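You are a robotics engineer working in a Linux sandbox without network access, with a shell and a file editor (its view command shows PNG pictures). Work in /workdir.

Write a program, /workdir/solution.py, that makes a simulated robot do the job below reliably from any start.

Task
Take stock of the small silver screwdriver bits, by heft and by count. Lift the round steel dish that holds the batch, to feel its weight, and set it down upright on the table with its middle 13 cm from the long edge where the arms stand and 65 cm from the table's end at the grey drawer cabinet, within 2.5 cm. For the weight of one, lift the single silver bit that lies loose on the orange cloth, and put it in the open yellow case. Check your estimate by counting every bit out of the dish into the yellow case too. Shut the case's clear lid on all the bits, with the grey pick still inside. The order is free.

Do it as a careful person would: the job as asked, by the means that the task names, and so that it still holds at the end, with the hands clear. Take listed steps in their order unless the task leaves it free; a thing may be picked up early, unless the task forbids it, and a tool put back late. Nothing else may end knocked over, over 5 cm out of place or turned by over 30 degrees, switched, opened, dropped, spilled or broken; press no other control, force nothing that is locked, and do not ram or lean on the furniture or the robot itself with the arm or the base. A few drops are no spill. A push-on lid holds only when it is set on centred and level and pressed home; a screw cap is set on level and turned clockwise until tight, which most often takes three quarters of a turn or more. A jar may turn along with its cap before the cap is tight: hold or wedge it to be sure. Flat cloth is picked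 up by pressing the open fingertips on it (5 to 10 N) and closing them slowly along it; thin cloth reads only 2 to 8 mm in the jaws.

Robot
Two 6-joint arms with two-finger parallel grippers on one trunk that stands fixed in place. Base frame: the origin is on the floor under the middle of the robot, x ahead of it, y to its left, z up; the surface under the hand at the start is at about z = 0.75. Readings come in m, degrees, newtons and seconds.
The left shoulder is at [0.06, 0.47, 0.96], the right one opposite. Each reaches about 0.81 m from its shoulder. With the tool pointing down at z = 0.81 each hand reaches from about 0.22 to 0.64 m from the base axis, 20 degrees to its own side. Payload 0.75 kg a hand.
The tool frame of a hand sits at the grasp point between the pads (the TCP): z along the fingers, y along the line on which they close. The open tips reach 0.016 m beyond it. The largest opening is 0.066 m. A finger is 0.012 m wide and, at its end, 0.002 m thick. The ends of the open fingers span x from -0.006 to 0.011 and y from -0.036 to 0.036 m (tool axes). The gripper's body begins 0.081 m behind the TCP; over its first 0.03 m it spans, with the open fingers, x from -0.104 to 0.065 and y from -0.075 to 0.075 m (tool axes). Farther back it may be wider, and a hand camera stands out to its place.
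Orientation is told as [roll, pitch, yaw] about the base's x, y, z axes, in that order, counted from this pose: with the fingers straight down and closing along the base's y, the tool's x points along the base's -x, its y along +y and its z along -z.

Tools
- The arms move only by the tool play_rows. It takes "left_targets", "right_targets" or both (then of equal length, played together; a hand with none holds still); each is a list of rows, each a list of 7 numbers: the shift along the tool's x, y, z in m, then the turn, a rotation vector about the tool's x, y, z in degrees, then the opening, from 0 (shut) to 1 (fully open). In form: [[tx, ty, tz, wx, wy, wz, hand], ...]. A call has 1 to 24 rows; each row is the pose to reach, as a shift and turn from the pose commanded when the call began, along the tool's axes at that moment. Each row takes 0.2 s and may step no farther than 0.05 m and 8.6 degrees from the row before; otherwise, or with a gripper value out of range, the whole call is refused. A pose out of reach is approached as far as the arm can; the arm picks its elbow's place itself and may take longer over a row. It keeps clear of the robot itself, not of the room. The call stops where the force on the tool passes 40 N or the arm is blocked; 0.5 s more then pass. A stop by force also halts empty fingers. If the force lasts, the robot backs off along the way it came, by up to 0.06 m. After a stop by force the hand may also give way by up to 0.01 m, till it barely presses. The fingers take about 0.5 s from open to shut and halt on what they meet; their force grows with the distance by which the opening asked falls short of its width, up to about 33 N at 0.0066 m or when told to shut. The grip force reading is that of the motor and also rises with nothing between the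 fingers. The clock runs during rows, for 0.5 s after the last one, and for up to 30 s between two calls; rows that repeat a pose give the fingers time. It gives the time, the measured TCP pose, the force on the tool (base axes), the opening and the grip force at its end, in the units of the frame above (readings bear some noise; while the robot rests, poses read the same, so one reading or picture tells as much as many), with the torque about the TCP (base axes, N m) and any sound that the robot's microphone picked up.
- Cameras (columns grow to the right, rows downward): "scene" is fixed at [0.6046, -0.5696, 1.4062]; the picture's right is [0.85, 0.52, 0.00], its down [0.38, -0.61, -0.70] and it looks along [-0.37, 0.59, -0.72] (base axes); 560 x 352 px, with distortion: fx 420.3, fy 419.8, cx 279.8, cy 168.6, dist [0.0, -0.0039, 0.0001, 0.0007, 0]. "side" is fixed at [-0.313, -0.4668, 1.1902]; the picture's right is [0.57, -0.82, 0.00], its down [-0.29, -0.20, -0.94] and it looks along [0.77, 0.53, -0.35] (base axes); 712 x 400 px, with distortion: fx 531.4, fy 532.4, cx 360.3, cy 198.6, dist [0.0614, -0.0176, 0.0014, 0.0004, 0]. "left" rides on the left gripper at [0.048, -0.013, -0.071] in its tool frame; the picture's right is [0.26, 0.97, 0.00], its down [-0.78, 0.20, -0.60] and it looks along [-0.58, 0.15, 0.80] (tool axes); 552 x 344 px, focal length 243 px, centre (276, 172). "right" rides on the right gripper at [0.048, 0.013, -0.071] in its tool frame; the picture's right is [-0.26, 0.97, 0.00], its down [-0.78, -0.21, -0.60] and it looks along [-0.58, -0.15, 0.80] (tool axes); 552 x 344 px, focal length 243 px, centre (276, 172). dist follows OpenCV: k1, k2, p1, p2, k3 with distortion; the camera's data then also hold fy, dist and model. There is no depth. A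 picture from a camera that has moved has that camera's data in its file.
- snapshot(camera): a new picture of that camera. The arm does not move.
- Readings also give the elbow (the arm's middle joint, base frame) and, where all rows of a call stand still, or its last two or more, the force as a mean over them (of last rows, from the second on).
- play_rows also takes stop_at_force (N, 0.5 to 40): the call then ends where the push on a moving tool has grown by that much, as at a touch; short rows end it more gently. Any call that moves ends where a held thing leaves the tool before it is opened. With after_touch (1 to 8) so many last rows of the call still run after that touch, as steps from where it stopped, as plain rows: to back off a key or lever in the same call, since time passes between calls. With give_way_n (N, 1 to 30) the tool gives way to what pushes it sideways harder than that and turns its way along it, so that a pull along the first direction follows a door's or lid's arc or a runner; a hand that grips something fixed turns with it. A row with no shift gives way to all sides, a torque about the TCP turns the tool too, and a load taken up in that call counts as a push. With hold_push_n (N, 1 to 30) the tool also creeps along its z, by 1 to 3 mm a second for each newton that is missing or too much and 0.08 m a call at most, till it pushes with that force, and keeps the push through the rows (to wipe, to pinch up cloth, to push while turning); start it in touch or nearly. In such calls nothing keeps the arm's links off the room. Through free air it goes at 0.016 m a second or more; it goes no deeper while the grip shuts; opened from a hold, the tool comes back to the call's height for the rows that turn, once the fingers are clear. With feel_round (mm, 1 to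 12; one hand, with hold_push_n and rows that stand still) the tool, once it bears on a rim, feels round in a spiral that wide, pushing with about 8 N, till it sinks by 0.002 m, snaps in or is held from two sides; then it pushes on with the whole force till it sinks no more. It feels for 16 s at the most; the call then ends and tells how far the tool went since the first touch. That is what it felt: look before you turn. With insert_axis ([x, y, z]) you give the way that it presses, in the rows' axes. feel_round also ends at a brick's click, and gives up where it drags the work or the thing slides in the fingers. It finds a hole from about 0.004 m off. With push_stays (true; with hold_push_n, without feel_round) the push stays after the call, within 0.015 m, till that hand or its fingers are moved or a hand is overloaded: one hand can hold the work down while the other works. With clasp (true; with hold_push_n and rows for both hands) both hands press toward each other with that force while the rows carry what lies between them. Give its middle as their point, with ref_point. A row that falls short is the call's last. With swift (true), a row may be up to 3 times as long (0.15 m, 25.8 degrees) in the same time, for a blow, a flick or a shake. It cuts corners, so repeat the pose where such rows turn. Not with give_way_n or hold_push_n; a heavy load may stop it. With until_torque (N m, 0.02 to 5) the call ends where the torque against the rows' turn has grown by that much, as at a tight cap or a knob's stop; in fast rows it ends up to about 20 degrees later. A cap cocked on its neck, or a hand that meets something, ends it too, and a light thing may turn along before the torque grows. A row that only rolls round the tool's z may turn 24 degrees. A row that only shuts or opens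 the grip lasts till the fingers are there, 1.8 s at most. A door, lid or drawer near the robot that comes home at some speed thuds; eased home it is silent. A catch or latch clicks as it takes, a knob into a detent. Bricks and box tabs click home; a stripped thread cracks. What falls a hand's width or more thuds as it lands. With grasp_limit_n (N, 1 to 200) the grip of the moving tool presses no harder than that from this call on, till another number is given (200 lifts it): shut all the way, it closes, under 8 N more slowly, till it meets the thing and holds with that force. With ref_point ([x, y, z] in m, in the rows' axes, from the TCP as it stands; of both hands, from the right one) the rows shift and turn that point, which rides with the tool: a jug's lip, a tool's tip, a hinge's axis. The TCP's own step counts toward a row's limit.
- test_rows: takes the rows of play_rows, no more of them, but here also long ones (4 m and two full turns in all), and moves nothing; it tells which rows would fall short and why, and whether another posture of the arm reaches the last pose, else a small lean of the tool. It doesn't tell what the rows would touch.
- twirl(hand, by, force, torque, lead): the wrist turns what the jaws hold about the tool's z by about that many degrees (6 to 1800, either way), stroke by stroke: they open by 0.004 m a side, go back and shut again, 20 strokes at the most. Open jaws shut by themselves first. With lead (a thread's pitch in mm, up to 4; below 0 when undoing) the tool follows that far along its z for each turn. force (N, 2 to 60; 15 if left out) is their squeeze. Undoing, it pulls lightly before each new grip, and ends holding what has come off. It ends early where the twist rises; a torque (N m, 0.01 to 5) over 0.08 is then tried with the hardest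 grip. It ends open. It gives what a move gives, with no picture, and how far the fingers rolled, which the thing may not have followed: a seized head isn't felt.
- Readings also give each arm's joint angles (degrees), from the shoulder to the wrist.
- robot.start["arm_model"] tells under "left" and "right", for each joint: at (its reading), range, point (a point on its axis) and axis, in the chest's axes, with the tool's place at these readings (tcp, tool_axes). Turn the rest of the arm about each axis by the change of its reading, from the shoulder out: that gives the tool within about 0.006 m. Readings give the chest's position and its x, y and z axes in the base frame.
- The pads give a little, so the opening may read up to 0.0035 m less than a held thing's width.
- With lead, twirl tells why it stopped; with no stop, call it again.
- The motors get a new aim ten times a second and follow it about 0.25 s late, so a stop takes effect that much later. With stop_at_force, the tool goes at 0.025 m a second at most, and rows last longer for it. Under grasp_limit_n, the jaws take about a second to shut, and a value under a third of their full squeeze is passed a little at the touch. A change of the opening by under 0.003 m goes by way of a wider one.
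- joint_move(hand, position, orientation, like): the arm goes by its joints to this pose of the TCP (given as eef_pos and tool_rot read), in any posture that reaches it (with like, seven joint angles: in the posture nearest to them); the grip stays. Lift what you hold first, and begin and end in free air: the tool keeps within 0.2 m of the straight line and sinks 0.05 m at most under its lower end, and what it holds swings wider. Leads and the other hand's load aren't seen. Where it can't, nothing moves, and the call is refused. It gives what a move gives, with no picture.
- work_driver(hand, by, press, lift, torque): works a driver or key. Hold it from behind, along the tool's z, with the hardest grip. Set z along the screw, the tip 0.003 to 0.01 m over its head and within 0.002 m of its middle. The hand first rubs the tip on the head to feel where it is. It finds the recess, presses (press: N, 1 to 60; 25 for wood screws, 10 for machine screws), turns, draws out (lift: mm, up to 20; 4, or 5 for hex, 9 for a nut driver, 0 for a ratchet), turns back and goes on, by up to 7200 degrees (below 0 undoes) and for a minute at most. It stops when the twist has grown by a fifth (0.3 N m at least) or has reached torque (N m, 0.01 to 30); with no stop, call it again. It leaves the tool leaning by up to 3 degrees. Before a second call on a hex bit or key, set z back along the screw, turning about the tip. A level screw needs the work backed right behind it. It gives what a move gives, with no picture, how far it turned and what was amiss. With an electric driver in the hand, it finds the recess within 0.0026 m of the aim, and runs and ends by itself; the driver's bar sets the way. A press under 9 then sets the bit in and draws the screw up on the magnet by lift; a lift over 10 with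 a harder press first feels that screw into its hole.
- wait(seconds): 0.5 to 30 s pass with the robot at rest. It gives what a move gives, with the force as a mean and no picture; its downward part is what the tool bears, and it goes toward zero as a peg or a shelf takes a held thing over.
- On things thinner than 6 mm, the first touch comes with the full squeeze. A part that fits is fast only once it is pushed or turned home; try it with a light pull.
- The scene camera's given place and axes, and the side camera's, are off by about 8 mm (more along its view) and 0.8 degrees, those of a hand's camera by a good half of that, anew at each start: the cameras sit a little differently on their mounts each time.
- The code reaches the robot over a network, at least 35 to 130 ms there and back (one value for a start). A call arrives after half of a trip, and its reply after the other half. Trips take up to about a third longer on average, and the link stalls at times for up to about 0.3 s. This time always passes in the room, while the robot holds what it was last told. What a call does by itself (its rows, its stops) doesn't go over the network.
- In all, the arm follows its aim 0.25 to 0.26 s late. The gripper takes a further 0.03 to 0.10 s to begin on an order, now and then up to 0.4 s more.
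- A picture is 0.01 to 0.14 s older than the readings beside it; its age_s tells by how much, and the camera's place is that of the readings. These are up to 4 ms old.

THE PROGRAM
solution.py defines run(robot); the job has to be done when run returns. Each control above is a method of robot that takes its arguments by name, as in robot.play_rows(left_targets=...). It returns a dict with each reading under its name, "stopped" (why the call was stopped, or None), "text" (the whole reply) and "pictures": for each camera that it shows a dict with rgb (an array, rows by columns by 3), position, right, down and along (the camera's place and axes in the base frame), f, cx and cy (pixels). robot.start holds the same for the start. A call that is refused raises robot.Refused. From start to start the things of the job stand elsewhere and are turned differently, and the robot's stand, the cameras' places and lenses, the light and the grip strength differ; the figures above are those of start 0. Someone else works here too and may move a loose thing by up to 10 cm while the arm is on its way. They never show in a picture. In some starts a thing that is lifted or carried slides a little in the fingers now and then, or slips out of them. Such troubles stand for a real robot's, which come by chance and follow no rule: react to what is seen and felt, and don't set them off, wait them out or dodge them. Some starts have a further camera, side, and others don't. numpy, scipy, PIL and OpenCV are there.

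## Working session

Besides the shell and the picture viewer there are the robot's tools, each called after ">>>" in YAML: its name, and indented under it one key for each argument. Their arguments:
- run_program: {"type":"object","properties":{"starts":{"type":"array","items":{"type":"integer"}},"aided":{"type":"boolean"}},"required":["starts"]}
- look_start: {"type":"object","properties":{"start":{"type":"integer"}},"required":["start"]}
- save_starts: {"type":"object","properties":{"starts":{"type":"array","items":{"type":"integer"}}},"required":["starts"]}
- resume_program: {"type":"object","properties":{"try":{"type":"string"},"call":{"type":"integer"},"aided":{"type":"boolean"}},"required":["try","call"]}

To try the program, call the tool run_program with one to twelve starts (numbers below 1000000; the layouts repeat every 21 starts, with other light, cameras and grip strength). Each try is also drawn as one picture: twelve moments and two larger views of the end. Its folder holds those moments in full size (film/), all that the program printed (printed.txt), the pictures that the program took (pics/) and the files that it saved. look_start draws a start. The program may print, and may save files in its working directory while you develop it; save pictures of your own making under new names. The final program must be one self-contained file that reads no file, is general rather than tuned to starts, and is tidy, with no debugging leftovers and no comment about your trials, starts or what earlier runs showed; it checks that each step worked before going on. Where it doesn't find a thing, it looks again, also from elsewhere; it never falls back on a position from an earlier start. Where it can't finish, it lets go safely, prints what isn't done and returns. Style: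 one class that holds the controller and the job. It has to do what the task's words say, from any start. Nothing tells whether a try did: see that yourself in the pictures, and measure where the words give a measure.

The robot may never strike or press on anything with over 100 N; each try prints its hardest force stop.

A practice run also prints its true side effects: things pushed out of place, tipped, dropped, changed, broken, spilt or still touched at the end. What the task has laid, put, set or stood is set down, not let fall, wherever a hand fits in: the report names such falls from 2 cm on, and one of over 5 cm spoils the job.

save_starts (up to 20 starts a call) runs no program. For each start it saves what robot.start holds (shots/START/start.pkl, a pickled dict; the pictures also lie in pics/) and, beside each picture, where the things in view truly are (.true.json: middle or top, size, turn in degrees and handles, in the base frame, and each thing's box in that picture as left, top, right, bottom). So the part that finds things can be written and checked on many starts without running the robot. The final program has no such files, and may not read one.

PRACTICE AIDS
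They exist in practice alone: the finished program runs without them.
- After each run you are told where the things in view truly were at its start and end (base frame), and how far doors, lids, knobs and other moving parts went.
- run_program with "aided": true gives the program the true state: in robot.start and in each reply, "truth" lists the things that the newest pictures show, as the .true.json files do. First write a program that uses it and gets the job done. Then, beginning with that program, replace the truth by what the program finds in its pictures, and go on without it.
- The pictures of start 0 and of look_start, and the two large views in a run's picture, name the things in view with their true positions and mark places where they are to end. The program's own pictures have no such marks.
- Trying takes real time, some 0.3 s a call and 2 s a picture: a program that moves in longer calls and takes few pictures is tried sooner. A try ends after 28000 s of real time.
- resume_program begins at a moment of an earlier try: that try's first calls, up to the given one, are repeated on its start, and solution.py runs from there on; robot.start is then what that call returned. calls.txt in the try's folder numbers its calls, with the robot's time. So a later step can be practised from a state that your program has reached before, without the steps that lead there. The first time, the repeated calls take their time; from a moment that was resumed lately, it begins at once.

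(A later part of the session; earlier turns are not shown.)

View /workdir/view/a.png

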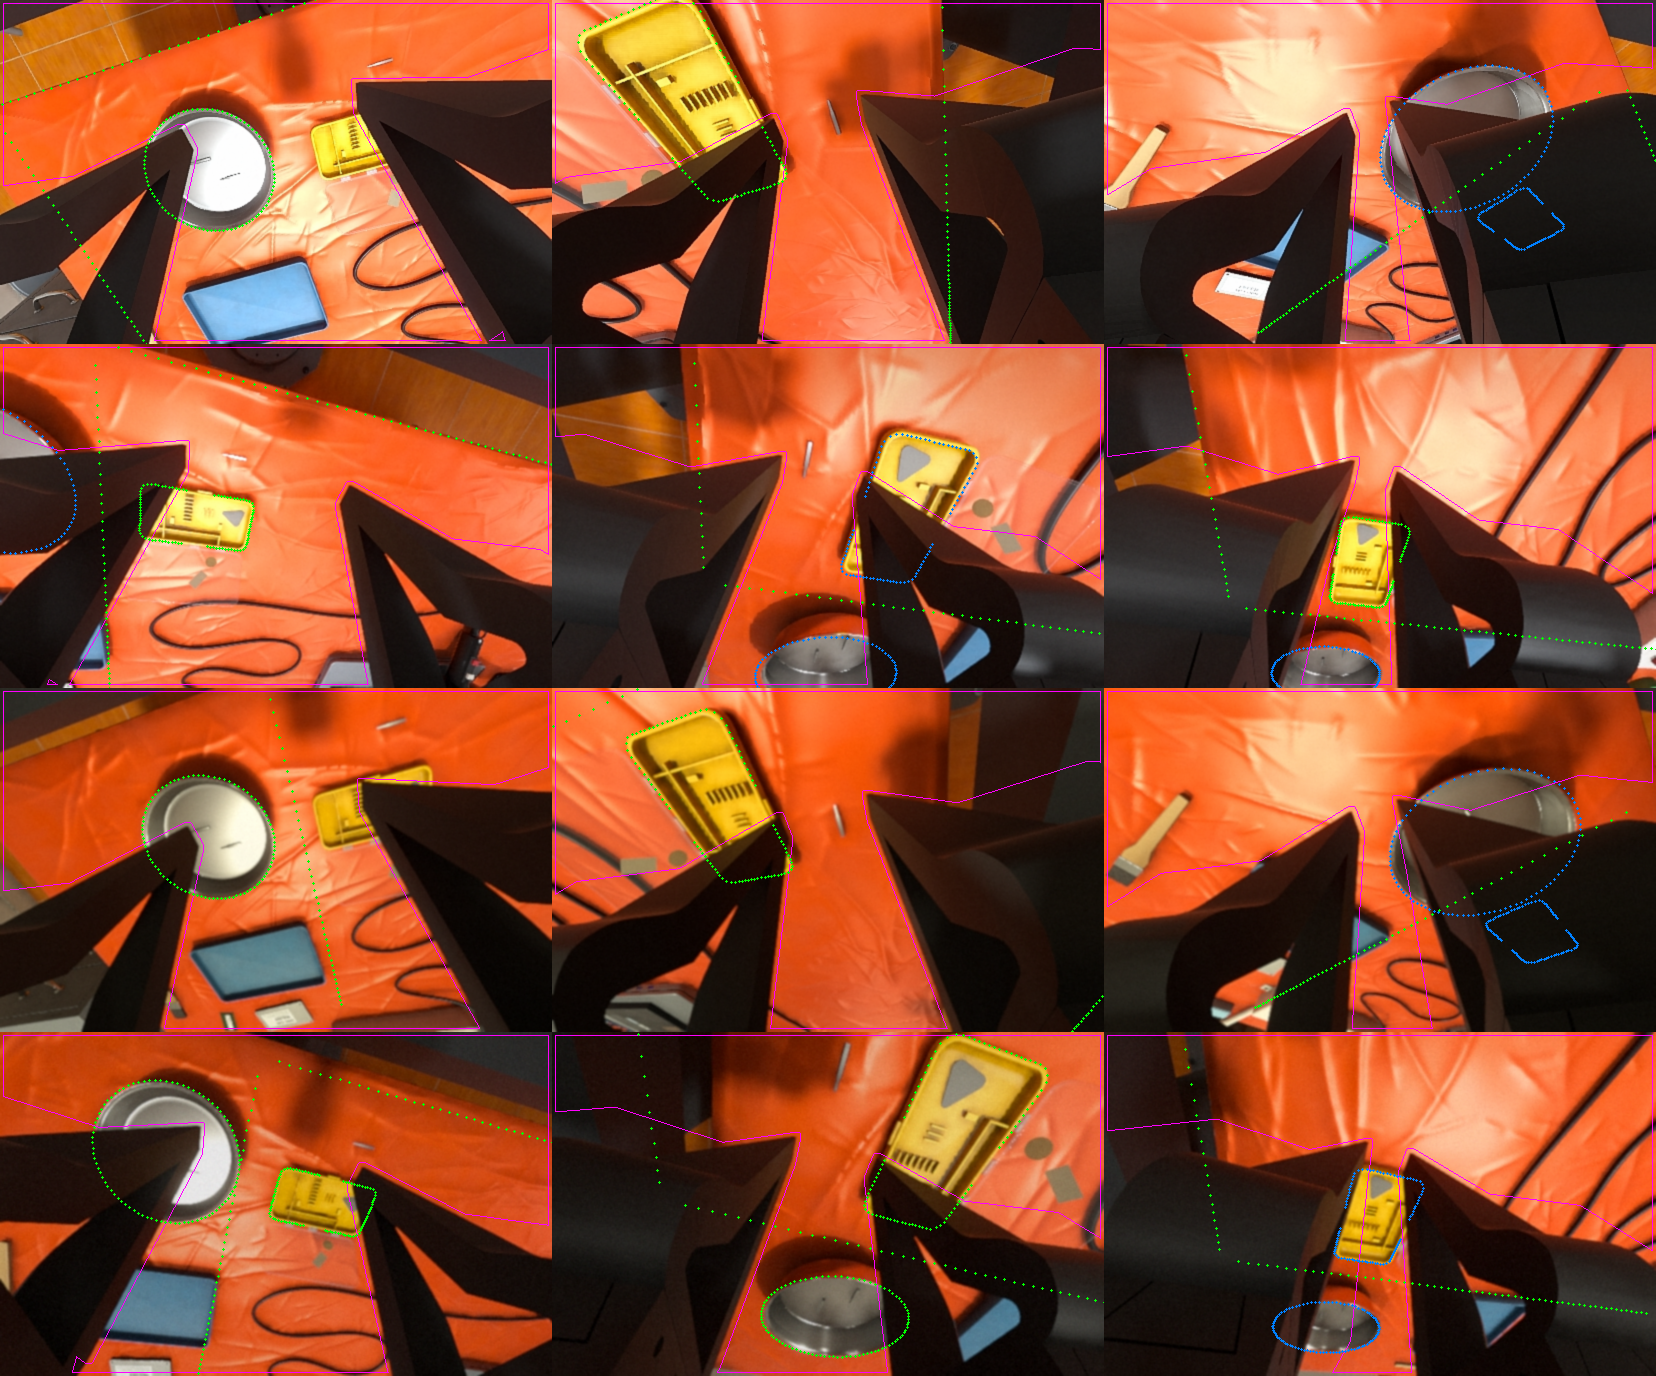

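```bash
cd /workdir && ls -R . | grep -v '^.*\.png$' | grep -v json | head -100 && cat src/a_head.py
```

```text
.:
dev
pics
runs
shots
solution.py
src
start0
view

./dev:
an1.py
an2.py
an3.py
an4.py
an5.py
an6.py
an7.py
base.py
camerr.py
fit.py
kin.py
mont.py
poses.pkl
replay.py
sheet.py
summ.py

./pics:

./runs:
003_start0
004_start1
004_start14
004_start2
004_start3
004_start4
004_start8

./runs/003_start0:
calls.txt
film
log.pkl
pics
printed.txt
solution.py

./runs/003_start0/film:

./runs/003_start0/pics:

./runs/004_start1:
calls.txt
film
log.pkl
moves.txt
pics
printed.txt
solution.py

./runs/004_start1/film:

./runs/004_start1/pics:

./runs/004_start14:
calls.txt
film
log.pkl
moves.txt
pics
printed.txt
solution.py

./runs/004_start14/film:

./runs/004_start14/pics:

./runs/004_start2:
calls.txt
film
log.pkl
moves.txt
pics
printed.txt
solution.py

./runs/004_start2/film:

./runs/004_start2/pics:

./runs/004_start3:
calls.txt
film
log.pkl
moves.txt
pics
printed.txt
solution.py

./runs/004_start3/film:
"""Take stock of the screwdriver bits: heft the dish and one bit, count all bits into the case, shut it.

The hand cameras do all the finding. Every picture is matched against the outlines of the table, the case and
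the dish; a Kalman filter turns these matches into the places of the things and into the errors of each arm's
readings. Poses are those of the middle of the fingertips: [x, y, z, yaw, roll, pitch], in metres and degrees.
"""
from itertools import product
from types import SimpleNamespace

import cv2
import numpy as np
from scipy.ndimage import map_coordinates
from scipy.optimize import least_squares
from scipy.spatial.transform import Rotation

# The robot.
HANDS = ("right", "left")
SIDE = {"right": -1.0, "left": 1.0}
JOINTS = [0, 1, 3, 4, 5, 6]
DOWN = np.diag([-1.0, 1.0, -1.0])
TIP = np.array([0.003, 0.0, 0.016])  # middle of the fingertips, tool frame
FULL_GAP = 0.066
WRIST_TO_TIP = 0.216
STRETCH = 0.588  # farthest that the wrist is taken from the shoulder
JOINT_DRAG = np.radians([0.19, 0.0, 0.35, 0.25, 0.22, 0.2])  # how far a joint trails its command
SHOULDER_LAG = np.radians([[0, 1.7, -0.4, 0, 0.4, 0], [0, -0.5, -0.1, 0, 0.05, 0]])  # rising, sinking

# The things. The case's axes: u towards the hinge, v along it.
TABLE_Z = 0.75
GOAL_ON_TABLE = np.array([0.13, 0.65])
DISH_RADIUS, DISH_RIM_Z, DISH_FLOOR_Z, DISH_FLOOR_RADIUS = 0.075, 0.792, 0.7635, 0.055
CASE_HALF, CASE_CORNER, CASE_RIM_Z, CASE_FLOOR_Z = np.array([0.036, 0.0653]), 0.011, 0.761, 0.754
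CASE_RIBS = [((-0.030, -0.039), (0.030, -0.039)), ((0.0195, -0.035), (0.0195, 0.027))]
BIT_LENGTH, BIT_WIDTH = 0.028, 0.004

# The filter's state: for each arm six joint offsets and the shift and tilt of its base; x, y, yaw of each thing.
STATE = {"right": slice(0, 12), "left": slice(12, 24),
         "table": slice(24, 27), "case": slice(27, 30), "dish": slice(30, 33)}
ARM_SIGMA = np.r_[np.radians([1.0, 0.4, 0.6, 2.6, 2.2, 2.4]), [0.004] * 3, np.radians([0.3] * 3)]
VIEW_SIGMA = np.r_[[0.0005] * 3, np.radians([0.13] * 3)]  # what is left to each single picture


class GiveUp(Exception):
    """A step cannot be done."""


def turn(vector):
    """Rotation matrix of a rotation vector in radians."""
    return cv2.Rodrigues(np.array(vector, float))[0]


def turn_of(matrix):
    return Rotation.from_matrix(matrix).as_rotvec()


def tool_axes(pose):
    return Rotation.from_euler("ZXY", pose[3:6], degrees=True).as_matrix() @ DOWN


def heading(angle):
    return np.array([np.cos(angle), np.sin(angle)])


def to_world(place, points):
    """Points given in the axes of a thing that lies at place = (x, y, yaw), in the base frame."""
    c, s = heading(place[2])
    return np.asarray(points) @ np.array([[c, s], [-s, c]]) + place[:2]


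def to_local(place, points):
    c, s = heading(place[2])
    return (np.asarray(points) - place[:2]) @ np.array([[c, -s], [s, c]])


def at_height(points, z):
    points = np.asarray(points, float)
    return np.concatenate([points, np.full(points.shape[:-1] + (1,), z)], axis=-1)


def wrap(angle, period):
    return (angle + period / 2) % period - period / 2


def outline(thing):
    """Points along a thing's outline in its own axes, their outward normals and their height."""
    if thing == "dish":
        normals = heading(np.linspace(0, 2 * np.pi, 90, endpoint=False)).T
        return DISH_RADIUS * normals, normals, DISH_RIM_Z
    if thing == "table":
        run = np.arange(0.02, 1.1, 0.012)[:, None]
        return (np.vstack([run * [0, 1], run[:60] * [1, 0]]),
                np.array([[-1.0, 0]] * len(run) + [[0, -1.0]] * 60), TABLE_Z)
    core = CASE_HALF - CASE_CORNER
    quarter = ([((core[0], v), (1, 0)) for v in np.linspace(0.016, core[1], 11)]
               + [((u, core[1]), (0, 1)) for u in np.linspace(0.002, core[0], 8)]
               + [(core, heading(a)) for a in np.radians([22, 45, 68])])
    cores, normals = np.vstack([np.array(quarter) * s for s in product((1, -1), repeat=2)]).transpose(1, 0, 2)
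    return cores + CASE_CORNER * normals, normals, CASE_RIM_Z


def finger_edges(gap, side):
    """Start, run and outward sense in the picture of the three edges that outline a finger (tool frame)."""
    near, far = np.array([0.009, side * gap / 2, 0.016]), np.array([-0.0014, side * gap / 2, 0.016])
    return [(near, far - near, -side),
            (far, 0.030 * np.array([-0.352, side * 0.094, -1]), -side),
            (near, 0.022 * np.array([0.173, side * 0.521, -1]), side)]


def project(camera, points):
    """Pixel and depth of points; camera holds position, axes (right, down, along as columns), f and centre."""
    local = (points - camera.position) @ camera.axes
    return camera.centre + camera.f * local[..., :2] / np.maximum(local[..., 2:], 1e-3), local[..., 2]


def sample(image, pixels, outside=0.0):
    return map_coordinates(image, [pixels[..., 1], pixels[..., 0]], order=1, cval=outside, output=np.float32)


def find_edges(image, pixels, normals, window):
    """Along each normal, the place of the steepest fall of the image, and that fall over one pixel."""
    steps = np.arange(-window - 1, window + 1.01, 0.5)
    profile = sample(image, pixels[:, None] + steps[:, None] * normals[:, None], np.nan)
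    fall = np.nan_to_num(profile[:, :-2] - profile[:, 2:])
    rows, peak = np.arange(len(fall)), fall[:, 1:-1].argmax(1) + 1
    before, best, after = fall[rows, peak - 1], fall[rows, peak], fall[rows, peak + 1]
    offset = steps[peak + 1] + 0.25 * np.clip((before - after) / np.minimum(before - 2 * best + after, -1e-9), -1, 1)
    return pixels + offset[:, None] * normals, best


def picture_normals(camera, points, tangents):
    """Pixels of points on a curve and the unit normals of the curve's image there."""
    pixels = project(camera, points)[0]
    run = project(camera, points + 1e-4 * tangents)[0] - pixels
    run /= np.linalg.norm(run, axis=1, keepdims=True) + 1e-12
    return pixels, run[:, ::-1] * [1, -1]


def grid(centre, half, step):
    """A square raster of x, y round centre: rows run along x, columns along y."""
    ticks = np.arange(-round(half / step), round(half / step) + 1) * step
    return np.stack(np.meshgrid(ticks + centre[0], ticks + centre[1], indexing="ij"), axis=-1)


def correlate(image, kernel):
    return cv2.filter2D(np.float32(image), -1, np.float32(kernel), borderType=cv2.BORDER_CONSTANT)


def peak_of(score):
    return np.unravel_index(np.argmax(score), score.shape)
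```

```bash
cd /workdir && cat src/b_core.py
```

```text
class Stocktaker:
    """Controller, eyes and job."""

    def __init__(self, robot):
        self.robot = robot
        self.reading = robot.start
        self.state = np.zeros(33)
        self.covariance = np.diag(np.r_[ARM_SIGMA, ARM_SIGMA, [0.3, 0.3, 0.1], [0.3, 0.3, 1] * 2] ** 2)
        self.seen = set()
        self.hinge_votes = 0.0
        self.views = []
        self.arms = {hand: self.make_arm(hand) for hand in HANDS}
        for hand in HANDS:
            self.take_readings(hand)
            self.adopt_command(hand, lag=0.0)

    # ------------------------------------------------------------------ kinematics

    def make_arm(self, hand):
        start = self.robot.start
        model, picture = start["arm_model"][hand], start["pictures"][hand]
        chest = np.array(start["chest position"])
        axes = np.array(model["axis"])[JOINTS]
        position, tool = self.read_tool(hand)
        lens, lens_axes = self.read_camera(picture)
        return SimpleNamespace(
            zero=np.radians(model["at"])[JOINTS], limits=np.radians(model["range"])[JOINTS],
            points=np.array(model["point"])[JOINTS] + chest, axes=axes / np.linalg.norm(axes, axis=1)[:, None],
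            tcp=np.array(model["tcp"]) + chest, tool=Rotation.from_matrix(np.array(model["tool_axes"]).T).as_matrix(),
            shoulder=np.array(model["point"][1]) + chest,
            mount=(tool.T @ (lens - position), tool.T @ lens_axes), mount_error=np.zeros(6),
            joints=None, command=None, slip=np.zeros(6), lag=SHOULDER_LAG.copy(), opening=FULL_GAP)

    def read_tool(self, hand):
        axes = Rotation.from_euler("xyz", self.reading[hand + "_tool_rot"], degrees=True).as_matrix() @ DOWN
        return np.array(self.reading[hand + "_eef_pos"]), axes

    @staticmethod
    def read_camera(picture):
        axes = np.column_stack([picture["right"], picture["down"], picture["along"]])
        return np.array(picture["position"]), Rotation.from_matrix(axes).as_matrix()

    def forward(self, hand, joints):
        """TCP, tool axes and Jacobian at these joint angles."""
        arm = self.arms[hand]
        rotation, shift, axes, points = np.eye(3), np.zeros(3), [], []
        for axis, point, angle in zip(arm.axes, arm.points, joints - arm.zero):
            axes.append(rotation @ axis)
            points.append(rotation @ point + shift)
            rotation = rotation @ turn(axis * angle)
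            shift = points[-1] - rotation @ point
        tcp = rotation @ arm.tcp + shift
        return tcp, rotation @ arm.tool, np.vstack([np.cross(axes, tcp - points).T, np.transpose(axes)])

    def inverse(self, hand, tcp, tool, joints):
        """Joint angles near the given ones that put the tool there, or None."""
        for _ in range(40):
            now, axes, jacobian = self.forward(hand, joints)
            error = np.r_[tcp - now, turn_of(tool @ axes.T)]
            if np.abs(error).max() < 2e-6:
                return joints
            step = np.linalg.solve(jacobian.T @ jacobian + 1e-6 * np.eye(6), jacobian.T @ error)
            joints = joints + step * min(1.0, 0.4 / np.abs(step).max())
        return None

    def true_tool(self, hand, joints, state=None):
        """Where the tool truly is when the motors read these angles."""
        errors = (self.state if state is None else state)[STATE[hand]]
        tcp, tool, _ = self.forward(hand, joints + errors[:6])
        tilt, shoulder = turn(errors[9:]), self.arms[hand].shoulder
        return shoulder + tilt @ (tcp - shoulder) + errors[6:9], tilt @ tool

    def joints_for(self, hand, pose, near=None):
        """Motor angles that truly put the fingertips at pose, or None."""
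        arm, errors, tool = self.arms[hand], self.state[STATE[hand]], tool_axes(pose)
        if near is None:
            reach = pose[:2] - arm.shoulder[:2]
            bearing = np.arctan2(reach[1], reach[0])
            near = np.array([-SIDE[hand] * bearing, 0.5, 1.1, 0, 1.4, SIDE[hand] * (np.radians(pose[3]) - bearing)])
        tilt = turn(errors[9:])
        tcp = arm.shoulder + tilt.T @ (pose[:3] - tool @ TIP - errors[6:9] - arm.shoulder)
        joints = self.inverse(hand, tcp, tilt.T @ tool, near + errors[:6])
        return None if joints is None else joints - errors[:6]

    def stretch(self, hand, pose):
        return np.linalg.norm(pose[:3] - WRIST_TO_TIP * tool_axes(pose)[:, 2] - self.arms[hand].shoulder)

    def reaches(self, hand, pose):
        if self.stretch(hand, pose) > STRETCH:
            return False
        joints, limits = self.joints_for(hand, pose), self.arms[hand].limits
        return joints is not None and (joints > limits[:, 0] + 0.06).all() and (joints < limits[:, 1] - 0.06).all()

    def pose(self, hand):
        """The true pose of the fingertips, with the yaw counted as the wrist has turned."""
        joints = self.arms[hand].joints
        tcp, tool = self.true_tool(hand, joints)
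        angles = Rotation.from_matrix(tool @ DOWN).as_euler("ZXY", degrees=True)
        wound = np.degrees(SIDE[hand] * (joints[5] - joints[0]))
        angles[0] = wound + wrap(angles[0] - wound, 360)
        return np.r_[tcp + tool @ TIP, angles]

    # ------------------------------------------------------------------ motion

    def take_readings(self, hand):
        angles = np.radians(self.reading[hand + "_joint angles"])[JOINTS]
        joints = self.inverse(hand, *self.read_tool(hand), angles)
        self.arms[hand].joints = angles if joints is None else joints

    def gap(self, hand):
        return self.reading[hand + "_finger_gap"]

    @staticmethod
    def expected_lag(arm, slip):
        """Reading less command for each joint; slip tells which way (-1 to 1) each joint last moved."""
        sinking = (slip[1] + 1) / 2
        return (1 - sinking) * arm.lag[0] + sinking * arm.lag[1] - JOINT_DRAG * slip

    def adopt_command(self, hand, lag):
        arm = self.arms[hand]
        arm.command = self.forward(hand, arm.joints - lag)[:2]

    def play(self, hand, commands, opening, **options):
        """Play commanded tool poses; False if the robot cut them short."""
        arm = self.arms[hand]
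        arm.opening = opening
        for first in range(0, len(commands), 24):
            part, (origin, axes) = commands[first:first + 24], arm.command
            rows = [np.r_[axes.T @ (tcp - origin), np.degrees(turn_of(axes.T @ tool)), opening / FULL_GAP].tolist()
                    for tcp, tool in part]
            self.reading = self.robot.play_rows(**{hand + "_targets": rows}, **options)
            self.take_readings(hand)
            arm.command = part[-1]
            if self.reading["stopped"] or "out of reach" in self.reading["text"]:
                self.adopt_command(hand, self.expected_lag(arm, arm.slip))
                return False
        return True

    def move(self, hand, *poses, opening=None, speed=0.15, rest=0, free=True, **options):
        """Take the fingertips along straight lines through poses, leading each joint by its friction.

        A free move ends in the air, so what the arm then lags tells its friction."""
        arm = self.arms[hand]
        last, joints, slip, commands = self.pose(hand), arm.joints, arm.slip, [arm.command]
        for pose in poses:
            change = np.array(pose, float) - last
            count = int(max(np.linalg.norm(change[:3]) / (0.2 * speed), np.linalg.norm(change[3:]) / 7.0)) + 1
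            for share in np.arange(1, count + 1) / count:
                target = self.joints_for(hand, last + share * change, joints)
                if target is None:
                    raise GiveUp("a pose is out of the arm's reach")
                slip, joints = np.clip(slip + (target - joints) / 0.0025, -1, 1), target
                commands += self.steps(commands[-1], self.forward(hand, joints - self.expected_lag(arm, slip))[:2])
            last = last + change
        arm.slip = slip
        done = self.play(hand, commands[1:] + commands[-1:] * rest, arm.opening if opening is None else opening,
                         **options)
        commanded = self.inverse(hand, *arm.command, arm.joints)
        if done and free and commanded is not None:
            surprise = arm.joints - commanded - self.expected_lag(arm, slip)
            arm.lag += np.outer([0.8 - 0.2 * slip[1], 0.8 + 0.2 * slip[1]], surprise)
        return done

    @staticmethod
    def steps(start, end):
        """Commands from start to end, each within the limits of a row."""
        shift, twist = end[0] - start[0], turn_of(end[1] @ start[1].T)
        count = int(max(np.linalg.norm(shift) / 0.048, np.degrees(np.linalg.norm(twist)) / 8.4)) + 1
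        return [(start[0] + shift * k / count, turn(twist * k / count) @ start[1]) for k in range(1, count + 1)]

    def grip(self, hand, opening, **options):
        return self.play(hand, [self.arms[hand].command], opening, **options)

    # ------------------------------------------------------------------ pictures and calibration

    def look(self, hand, things=("table", "case", "dish")):
        """Take a picture with that hand's camera and learn from it."""
        view = self.make_view(hand, self.robot.snapshot(camera=hand)["pictures"][hand])
        self.learn(view, things)
        return view

    def make_view(self, hand, picture):
        arm = self.arms[hand]
        lens, axes = self.read_camera(picture)
        tool = axes @ arm.mount[1].T
        joints = self.inverse(hand, lens - tool @ arm.mount[0], tool, arm.joints)
        rgb = cv2.GaussianBlur(picture["rgb"].astype(np.float32) / 255, (0, 0), 0.6)
        return SimpleNamespace(hand=hand, rgb=rgb, f=picture["f"], centre=np.array([picture["cx"], picture["cy"]]),
                               joints=arm.joints if joints is None else joints, gap=self.gap(hand),
                               position=None, axes=None, clear=None, found={})

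    def on_tool(self, view, error=None):
        """The view's camera in the tool frame."""
        arm = self.arms[view.hand]
        error = arm.mount_error if error is None else error
        return SimpleNamespace(position=arm.mount[0] + error[:3], axes=turn(error[3:]) @ arm.mount[1],
                               f=view.f, centre=view.centre)

    def aim(self, view, state, own=np.zeros(6)):
        """Set the view's camera pose from a state of the filter and the picture's own small error."""
        tcp, tool = self.true_tool(view.hand, view.joints, state)
        camera = self.on_tool(view)
        view.position, view.axes = tcp + tool @ camera.position + own[:3], turn(own[3:]) @ tool @ camera.axes

    def find_fingers(self, views):
        """Fit the camera's seat on the hand to the outline of the open fingers."""
        edges = finger_edges(FULL_GAP, -1) + finger_edges(FULL_GAP, 1)
        shares = np.linspace(0.15, 0.85, 8)
        points = np.array([start + share * run for start, run, _ in edges for share in shares])
        tangents = np.array([sense * run / np.linalg.norm(run) for _, run, sense in edges for _ in shares])
        shades = [-np.minimum(view.rgb[..., 0], 0.6) for view in views]
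        camera = self.on_tool(views[0], np.zeros(6))
        normals = picture_normals(camera, points, tangents)[1]
        shifts = np.array(list(product(np.arange(-0.012, 0.0121, 0.001), repeat=3)))
        pixels = project(camera, points - shifts[:, None])[0]
        contrast = sum(sample(shade, pixels - 2 * normals) - sample(shade, pixels + 2 * normals) for shade in shades)
        error = np.r_[shifts[contrast.sum(1).argmax()], 0, 0, 0]
        sigma = np.r_[[0.004] * 3, np.radians([0.25] * 3)]
        for window in (4, 2):
            pixels = project(self.on_tool(views[0], error), points)[0]
            found = [find_edges(shade, pixels, normals, window) for shade in shades]

            def misfit(scaled):
                pixels = project(self.on_tool(views[0], scaled * sigma), points)[0]
                return np.concatenate([((pixels - edge) * normals).sum(1)[fall > 0.06] for edge, fall in found]
                                      + [0.4 * scaled])

            error = least_squares(misfit, error / sigma, loss="soft_l1", f_scale=0.5).x * sigma
        self.arms[views[0].hand].mount_error = error

    def clear_of_fingers(self, view):
        """1 where the picture shows the room, 0 where it may show the hand's own fingers."""
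        clear = np.ones(view.rgb.shape[:2], np.uint8)
        camera = self.on_tool(view)
        for side in (-1, 1):
            (near, tip, _), (far, inner, _), (_, outer, _) = finger_edges(view.gap, side)
            wedge = [near, far, far + 2.2 * inner, near + 2.8 * outer, near + 2.8 * outer + [0, -side * 0.03, 0]]
            root = [[x, side * (view.gap / 2 + y), z] for x, y, z in
                    [(0.021, 0.002, -0.030), (0.024, 0.030, -0.030), (0.022, 0.050, -0.050), (0.020, 0.002, -0.062),
                     (-0.025, 0.050, -0.062), (-0.025, 0.006, -0.062)]]
            for corners in (wedge, root):
                hull = cv2.convexHull(np.round(project(camera, np.array(corners))[0]).astype(np.int32))
                cv2.fillConvexPoly(clear, hull, 0)
        return cv2.erode(clear, np.ones((7, 7)), borderValue=0).astype(np.float32)

    @staticmethod
    def colours(view):
        """Masks of cloth, yellow and grey; hues are counted from the cloth's, as cameras have a colour cast."""
        hue, saturation, value = cv2.split(cv2.cvtColor(view.rgb, cv2.COLOR_RGB2HSV))
        hue = wrap(hue, 360)
        orange = (view.clear > 0) & (saturation > 0.6) & (value > 0.35) & (hue > 5) & (hue < 26)
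        hue -= np.median(hue[orange]) if orange.sum() > 500 else 17.0
        gloss = (saturation < 0.72) & (value > 0.85) & (hue < 20)
        cloth = (hue > -18) & ((hue < 6.5) | gloss) & (saturation > np.where(value > 0.85, 0.22, 0.55))
        yellow = (hue > 17) & (hue < 52) & (saturation > 0.4) & (value > 0.25) & ~cloth
        return {"cloth": cloth, "yellow": yellow, "grey": (saturation < 0.45) & ~cloth}

    @staticmethod
    def from_above(view, places, z, *images):
        """Which of the places on the level z the view shows, and each image as seen there."""
        pixels, depth = project(view, at_height(places, z))
        known = (sample(view.clear, pixels) > 0.99) & (depth > 0.02)
        known &= np.linalg.norm(places - view.position[:2], axis=-1) < 2.2 * (view.position[2] - z)
        return [known] + [sample(np.float32(image), pixels) * known for image in images]

    def spot_dish(self, view, masks):
        """A grey disc with cloth all round it."""
        places = grid(view.position, 0.45, 0.003)
        known, grey, cloth = self.from_above(view, places, DISH_RIM_Z, masks["grey"], masks["cloth"])
        radius = np.linalg.norm(grid((0, 0), 0.1, 0.003), axis=-1)
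        disc, band = radius < DISH_RADIUS, np.abs(radius - DISH_RADIUS + 0.008) < 0.008
        ring = np.abs(radius - DISH_RADIUS - 0.009) < 0.008
        inner, outer = correlate(known, band) / band.sum(), correlate(known, ring) / ring.sum()
        filled = correlate(grey, disc) / np.maximum(correlate(known, disc), 1)
        rim, around = correlate(grey, band) / band.sum(), correlate(cloth, ring) / ring.sum()
        score = np.where((filled > 0.7) & (np.minimum(inner, outer) > 0.36), 2 * (rim + around) - inner - outer, 0)
        best = peak_of(score)
        if score[best] > 0 and rim[best] > 0.7 * inner[best] and around[best] > 0.62 * outer[best]:
            return np.r_[places[best], 0.0]
        return None

    def spot_case(self, view, masks):
        """A yellow rectangle of the case's size with cloth round it."""
        places = grid(view.position, 0.45, 0.004)
        known, yellow, cloth = self.from_above(view, places, CASE_RIM_Z, masks["yellow"], masks["cloth"])
        radius = np.linalg.norm(grid((0, 0), 0.11, 0.004), axis=-1)
        rough = np.minimum(correlate(yellow, radius < 0.05), correlate(cloth, (radius > 0.07) & (radius < 0.11)))
        if rough.max() < 100:
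            return None
        places = grid(places[peak_of(rough)], 0.13, 0.002)
        known, yellow, cloth = self.from_above(view, places, CASE_RIM_Z, masks["yellow"], masks["cloth"])
        tries = []
        for yaw in np.radians(np.arange(-90, 90, 4)):
            beyond = (np.abs(to_local(np.array([0, 0, yaw]), grid((0, 0), 0.09, 0.002))) - CASE_HALF).max(-1)
            box, ring = beyond < 0, (beyond > 0) & (beyond < 0.012)
            score = correlate(yellow - cloth, box) + correlate(cloth - yellow, ring)
            tries.append((score.max(), yaw, peak_of(score), box, ring))
        _, yaw, best, box, ring = max(tries, key=lambda one: one[0])
        shown, filled = correlate(known, box)[best], correlate(yellow, box)[best]
        edged = correlate(cloth, ring)[best] > max(0.55 * correlate(known, ring)[best], 0.3 * ring.sum())
        return np.r_[places[best], yaw] if shown > 0.55 * box.sum() and filled > 0.55 * shown and edged else None

    def spot_table(self, view, masks):
        """Lines (point, direction) of the near edge and of the right end, as far as the view shows them."""
        places = grid(view.position, 0.45, 0.003)
        known, cloth = self.from_above(view, places, TABLE_Z, masks["cloth"])
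        cloth = cv2.morphologyEx(np.uint8(cloth > 0.5), cv2.MORPH_OPEN, np.ones((5, 5))) > 0
        lines = {}
        for axis in (0, 1):
            first = np.expand_dims(cloth.argmax(axis), axis)
            shown = (first > 4) & np.take_along_axis(known, np.maximum(first - 4, 0), axis)
            border = np.take_along_axis(places, first[..., None], axis)[shown]
            if len(border) < 30:
                continue
            normals = heading(axis * np.pi / 2 + np.radians(np.arange(-16, 16.1, 0.5)))
            levels = border @ normals
            support = (np.abs(levels[:, None] - levels[None]) < 0.003).sum(1)
            point, best = peak_of(support)
            outside = places[cloth] @ normals[:, best] < levels[point, best] - 0.01
            if support[point, best] >= 28 and outside.mean() < 0.05:
                lines[axis] = (border[np.abs(levels[:, best] - levels[point, best]) < 0.003], normals[:, best])
        return lines

    def match(self, view, thing, place, window, part=slice(None)):
        """Outline points of the thing (own axes), the edges found near them in the picture, and the normals."""
        red, green, blue = cv2.split(view.rgb)
        image = {"table": red - green, "case": green - blue, "dish": blue - red}[thing]
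        points, normals, z = outline(thing)
        points, normals = points[part], normals[part]
        world = at_height(to_world(place, points), z)
        tangents = at_height(to_world(place * [0, 0, 1], normals[:, ::-1] * [1, -1]), 0)
        pixels, normals = picture_normals(view, world, tangents)
        edges, fall = find_edges(image, pixels, normals, window)
        good = (fall > 0.04) & (sample(view.clear, edges) > 0.99) & (sample(view.clear, pixels) > 0.99)
        good &= np.linalg.norm(world - view.position, axis=1) < 2.4 * (view.position[2] - z)
        return SimpleNamespace(thing=thing, points=points[good], z=z, edges=edges[good], normals=normals[good])

    def match_table_line(self, view, axis, border, normal):
        """Match the part of the table's outline that a spotted line shows."""
        yaw = np.arctan2(normal[1], normal[0]) - axis * np.pi / 2
        corner = self.state[STATE["table"]][:2]
        place = np.r_[corner + normal * ((border - corner) @ normal).mean(), yaw]
        points, normals, _ = outline("table")
        span = to_local(place, border)[:, 1 - axis]
        part = (normals[:, axis] < 0) & (points[:, 1 - axis] > span.min()) & (points[:, 1 - axis] < span.max())
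        return self.match(view, "table", place, 5, part)

    def solve(self, view, matches, prior, covariance, start, tolerance):
        """Iterated, robust Kalman update; the last six numbers of the state are the picture's own error."""
        def misfit(state):
            self.aim(view, state, state[33:])
            return np.concatenate([((project(view, at_height(to_world(state[STATE[m.thing]], m.points), m.z))[0]
                                     - m.edges) * m.normals).sum(1) for m in matches])

        active = np.r_[STATE[view.hand], 24:39]
        sigma = np.concatenate([np.full(len(m.points), 3.0 if m.thing == "table" else 1.6) for m in matches])
        information, state = np.linalg.inv(covariance), start
        for scale in tolerance:
            error = misfit(state)
            jacobian = np.zeros((len(error), 39))
            for index in active:
                jacobian[:, index] = (misfit(state + 1e-6 * np.eye(39)[index]) - error) / 1e-6
            weighted = jacobian.T / (sigma ** 2 * (1 + (error / scale) ** 2))
            total = information + weighted @ jacobian
            state = state + np.linalg.solve(total, information @ (prior - state) - weighted @ error)
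        return state, np.linalg.inv(total), misfit(state)

    def learn(self, view, things):
        """Find the things in the view; update their places and the arm's calibration."""
        view.clear = self.clear_of_fingers(view)
        self.aim(view, self.state)
        masks, matches = self.colours(view), []
        view.masks = masks
        prior = np.r_[self.state, np.zeros(6)]
        firm = np.diag(np.r_[np.zeros(33), VIEW_SIGMA ** 2])
        firm[:33, :33] = self.covariance + np.diag(np.r_[ARM_SIGMA, ARM_SIGMA, np.zeros(9)] * 0.02) ** 2
        loose, start = firm.copy(), prior.copy()
        for thing, spot in (("case", self.spot_case), ("dish", self.spot_dish)):
            place = spot(view, masks) if thing in things else None
            if place is not None:
                known = prior[STATE[thing]]
                place[2] = known[2] + wrap(place[2] - known[2], np.pi)
                match = self.match(view, thing, place, 4 + 0.004 * view.f / (view.position[2] - TABLE_Z))
                if len(match.points) >= 25:
                    matches.append(match)
                    start[STATE[thing]] = place
                    loose[STATE[thing], STATE[thing]] += np.diag([0.1, 0.1, 0.7]) ** 2
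        spotted = [match.thing for match in matches]
        if "table" in things:
            matches += self.table_matches(view, masks, prior, start)
        if matches:
            self.fuse(view, matches, spotted, prior, firm, loose, start)
        view.found = {thing: self.place(thing) for thing in spotted}
        if "case" in spotted:
            self.vote_on_hinge(view)
        self.views.append(view)

    def table_matches(self, view, masks, prior, start):
        matches = []
        for axis, (border, normal) in self.spot_table(view, masks).items():
            name, level = ("edge", "end")[axis], np.median(border[:, axis])
            if name not in self.seen:
                prior[24 + axis] = start[24 + axis] = self.state[24 + axis] = level
            elif np.median(np.abs(to_local(self.place("table"), border)[:, axis])) > 0.06:
                continue
            if name == "edge" and "end" not in self.seen:
                prior[25] = start[25] = self.state[25] = min(self.state[25], border[:, 1].min())
            self.seen.add(name)
            matches.append((axis, border, normal))
        return [self.match_table_line(view, *line) for line in matches]

    def fuse(self, view, matches, spotted, prior, firm, loose, start):
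        """Fit with the things free to have moved, then hold those that have not."""
        state, covariance, _ = self.solve(view, matches, prior, loose, start, (100, 30, 8, 3))
        for window in (5, 3):
            matches = [match for match in matches if match.thing == "table"]
            matches += [self.match(view, thing, state[STATE[thing]], window) for thing in spotted]
            state, covariance, _ = self.solve(view, matches, prior, loose, state, (2, 1))
        for thing in spotted:
            own = STATE[thing]
            slack = np.diag([0.0004, 0.0004, 0.003]) ** 2
            shift = state[own] - prior[own]
            moved = shift @ np.linalg.solve(firm[own, own] + covariance[own, own] + 4 * slack, shift) > 14
            firm[own, own] = loose[own, own] if moved or thing not in self.seen else firm[own, own] + slack
            if moved and thing == "case":
                self.hinge_votes = np.clip(self.hinge_votes, 0, 0.5)
            self.seen.add(thing)
        state, covariance, view.misfit = self.solve(view, matches, prior, firm, state, (2, 1, 1))
        self.state, self.covariance = state[:33], covariance[:33, :33]

    def place(self, thing):
        return self.state[STATE[thing]].copy()

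    def vote_on_hinge(self, view):
        """The ribs in the case tell which long side bears the hinge."""
        strength = []
        for sense in (1, -1):
            ridges = []
            for start, end in sense * np.array(CASE_RIBS):
                across = (end - start)[::-1] / np.linalg.norm(end - start)
                strip = np.linspace(start, end, 30)[:, None] + np.arange(-0.004, 0.0041, 0.0005)[:, None] * across
                known, green = self.from_above(view, to_world(self.place("case"), strip), CASE_RIM_Z - 0.002,
                                               view.rgb[..., 1])
                green = green[known.all(1)]
                if len(green) > 8:
                    ridges.append(np.median(2 * green[:, 4:-4] - green[:, :-8] - green[:, 8:], axis=0).max())
            strength.append(np.mean(ridges) if ridges else np.nan)
        self.hinge_votes += np.nan_to_num((strength[0] - strength[1]) / (np.abs(strength).sum() + 0.05))
        if self.hinge_votes < 0:
            self.hinge_votes *= -1
            self.state[STATE["case"]][2] = wrap(self.place("case")[2] + np.pi, 2 * np.pi)
```

```bash
cd /workdir && cat dev/replay.py dev/sheet.py solution.py
```

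```text
import sys,time,pickle,numpy as np,cv2
from types import SimpleNamespace
np.set_printoptions(suppress=True,linewidth=200,precision=2,formatter={'float':lambda v:'%6.1f'%v})
src=''.join(open(f).read() for f in('src/a_head.py','src/b_core.py'));exec(compile(src,'core','exec'))
def overlay(J,v):
    im=(v.rgb[:,:,::-1]*255).astype(np.uint8).copy()
    cs,_=cv2.findContours(np.uint8(v.clear),cv2.RETR_LIST,cv2.CHAIN_APPROX_NONE);cv2.drawContours(im,cs,-1,(255,0,255),1)
    for t in('table','case','dish'):
        p,n,z=outline(t);u,d=project(v,at_height(to_world(J.place(t),p),z))
        for a in u[(d>0.02)&(np.abs(u).max(1)<2000)]:cv2.circle(im,tuple(np.round(a).astype(int).tolist()),1,(0,255,0) if t in v.found or t=='table' else (255,128,0),-1)
    return im
if __name__=='__main__':
  ims=[]
  for s in map(int,sys.argv[1:]):
    L=pickle.load(open(f'runs/004_start{s}/log.pkl','rb'));J=Stocktaker(SimpleNamespace(start=L[0]))
    d=np.array([t for t in L[0]['truth'] if t['name'][:5]=='steel'][0]['centre'][:2])
    for r in L:
        if 'taken' not in r: continue
        h=r['tag'][:-1];J.reading=r;J.take_readings(h);t=time.time();v=J.make_view(h,r['pictures'][h])
        if r['tag'][-1]=='0':
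            v0=J.make_view(h,L[0]['pictures'][h]);J.find_fingers([v0,v]);print(J.arms[h].mount_error*[1e3,1e3,1e3,57,57,57])
        J.learn(v,('table','case','dish'))
        m=getattr(v,'misfit',np.zeros(1))
        print(s,'%7s'%r['tag'],'%-18s'%list(v.found),'tab',(J.place('table')-[*(d+[-.144,-.3]),0])*[1e3,1e3,57],'case',(J.place('case')-[*(d+[.0205,.19]),0])*[1e3,1e3,57],'dish',(J.place('dish')[:2]-d)*1e3,len(m),'%.2f'%np.median(np.abs(m)),'%.1f %.1fs'%(J.hinge_votes,time.time()-t))
        if r['tag'] in('right0','right3','right8','left0','left3','left8'):ims.append(overlay(J,v))
  cv2.imwrite('view/a.png',np.vstack([np.hstack(ims[k:k+3]) for k in range(0,min(len(ims),12),3)]))
import sys,glob,cv2,numpy as np,os
# usage: sheet.py out ncols scale files...
out,n,sc=sys.argv[1],int(sys.argv[2]),float(sys.argv[3])
ims=[]
for f in sys.argv[4:]:
    im=cv2.imread(f); im=cv2.resize(im,None,fx=sc,fy=sc,interpolation=cv2.INTER_AREA if sc<1 else cv2.INTER_CUBIC)
    cv2.putText(im,os.path.basename(f)[:-4],(3,14),0,0.5,(0,255,0),1); ims.append(im)
h=max(i.shape[0] for i in ims);w=max(i.shape[1] for i in ims)
M=np.zeros((h*((len(ims)+n-1)//n),w*n,3),np.uint8)
for k,i in enumerate(ims): M[k//n*h:k//n*h+i.shape[0],k%n*w:k%n*w+i.shape[1]]=i
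cv2.imwrite(out,M)
import time, pickle
import numpy as np
from scipy.spatial.transform import Rotation as Rot
R0=np.diag([-1.,1.,-1.])
def rot(r,p,y): return Rot.from_euler('xyz',[r,p,y],degrees=True).as_matrix()@R0
class X:
    def __init__(s,robot):
        s.r=robot; s.last=robot.start; s.log=[]
        s.cmd={h:s.pose(h) for h in('left','right')}; s.open={'left':1.,'right':1.}
        s.rec('start',robot.start)
    def pose(s,h): return np.array(s.last[h+'_eef_pos']),rot(*s.last[h+'_tool_rot'])
    def rec(s,tag,r):
        d=dict(r); d['tag']=tag; d['cmd']={h:(p.copy(),R.copy()) for h,(p,R) in s.cmd.items()}; s.log.append(d)
    def move(s,h,p,R=None,op=None,step=0.03,hold=0,tag='',**kw):
        p0,Ra=s.cmd[h]; R=Ra if R is None else R; p=np.array(p,float)
        op=s.open[h] if op is None else op
        d=Ra.T@(p-p0); w=Rot.from_matrix(Ra.T@R).as_rotvec(degrees=True)
        n=max(1,int(np.ceil(max(np.linalg.norm(d)/step,np.linalg.norm(w)/7))))
        n=min(n,24-hold)
        rows=[[*(d*k/n),*(w*k/n),op] for k in list(range(1,n+1))+[n]*hold]
        t=time.time()
        r=s.r.play_rows(**{h+'_targets':[[float(a) for a in x] for x in rows]},**kw)
        s.last=r; s.cmd[h]=(p,R); s.open[h]=op; s.rec(tag,r)
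        print(tag,h,'t',r['time_s'],'cmd',p.round(4),'err',((np.array(r[h+'_eef_pos'])-p)*1000).round(1),'rot',r[h+'_tool_rot'],'F',r[h+'_wrist_force'],'gap',r[h+'_finger_gap'],r[h+'_gripper_force'],r['stopped'],list(r.get('pictures',{})),'%.1fs'%(time.time()-t))
        return r
    def snap(s,c,tag=''):
        t=time.time(); r=s.r.snapshot(camera=c); s.rec(tag,r); 
        if 'left_eef_pos' not in r:
            s.log[-1].update({k:v for k,v in s.last.items() if k not in r})
        print('snap',c,'%.1fs'%(time.time()-t)); return r
    def save(s): pickle.dump(s.log,open('log.pkl','wb'))
import builtins
def run(robot):
    x=X(robot)
    T={t['name']:t for t in robot.start['truth']}
    d=np.array(T['steel parts dish']['centre'][:2]); c=d+[0.019,0.19]; g=d+[-0.01,0.35]
    P=builtins.print; 
    f=open('moves.txt','w'); builtins.print=lambda *a,**k:P(*a,file=f)
    try:
        for h,o,sg in(('right','left',-1),('left','right',1)):
            x.move(o,[0.3,-sg*0.36,1.0],rot(0,0,0))
            sh=np.array([0.06,0.47*sg])
            def near(p,r=0.57):
                v=p-sh;n=np.linalg.norm(v);return sh+v*min(1,r/n)
            m=(c+d)/2
            poses=[(m+[-0.06,0],0.97,(0,15,0)),(c+[-0.03,0],0.87,(0,0,0)),(c+[-0.02,0],0.84,(0,0,-sg*45)),(c+[-0.08,0],0.86,(0,0,-sg*90)),(m+[-0.03,0],0.93,(0,0,-sg*90)),
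                   (d+[-0.01,0],0.86,(0,0,0)),(d+[0,sg*0.03],0.86,(0,0,-sg*90)),(d+[0,sg*0.05],0.88,(-sg*20,0,-sg*90)),(g+[0,-0.03] if h=='left' else d+[0,-0.12],0.9,(0,0,-sg*90 if h=='left' else 60)),(c+[-0.04,0],0.84,(0,0,0))]
            for k,(p,z,a) in enumerate(poses):
                x.move(h,[*near(p),z],rot(*a),op=[1,1,1,0.5,1,1,1,1,0.25,1][k],tag=f'{h}{k}'); x.snap(h,f'{h}{k}')
            p=x.cmd[h][0].copy()
            for ax,n in((2,-1),(2,1),(2,1),(2,-1),(0,1),(0,-1),(1,1),(1,-1)):
                for i in range(4):
                    p=p.copy();p[ax]+=0.003*n;x.move(h,p,tag='step')
            r=robot.wait(seconds=2);x.last=r;x.rec('wait',r)
    finally: x.save();builtins.print=P
```

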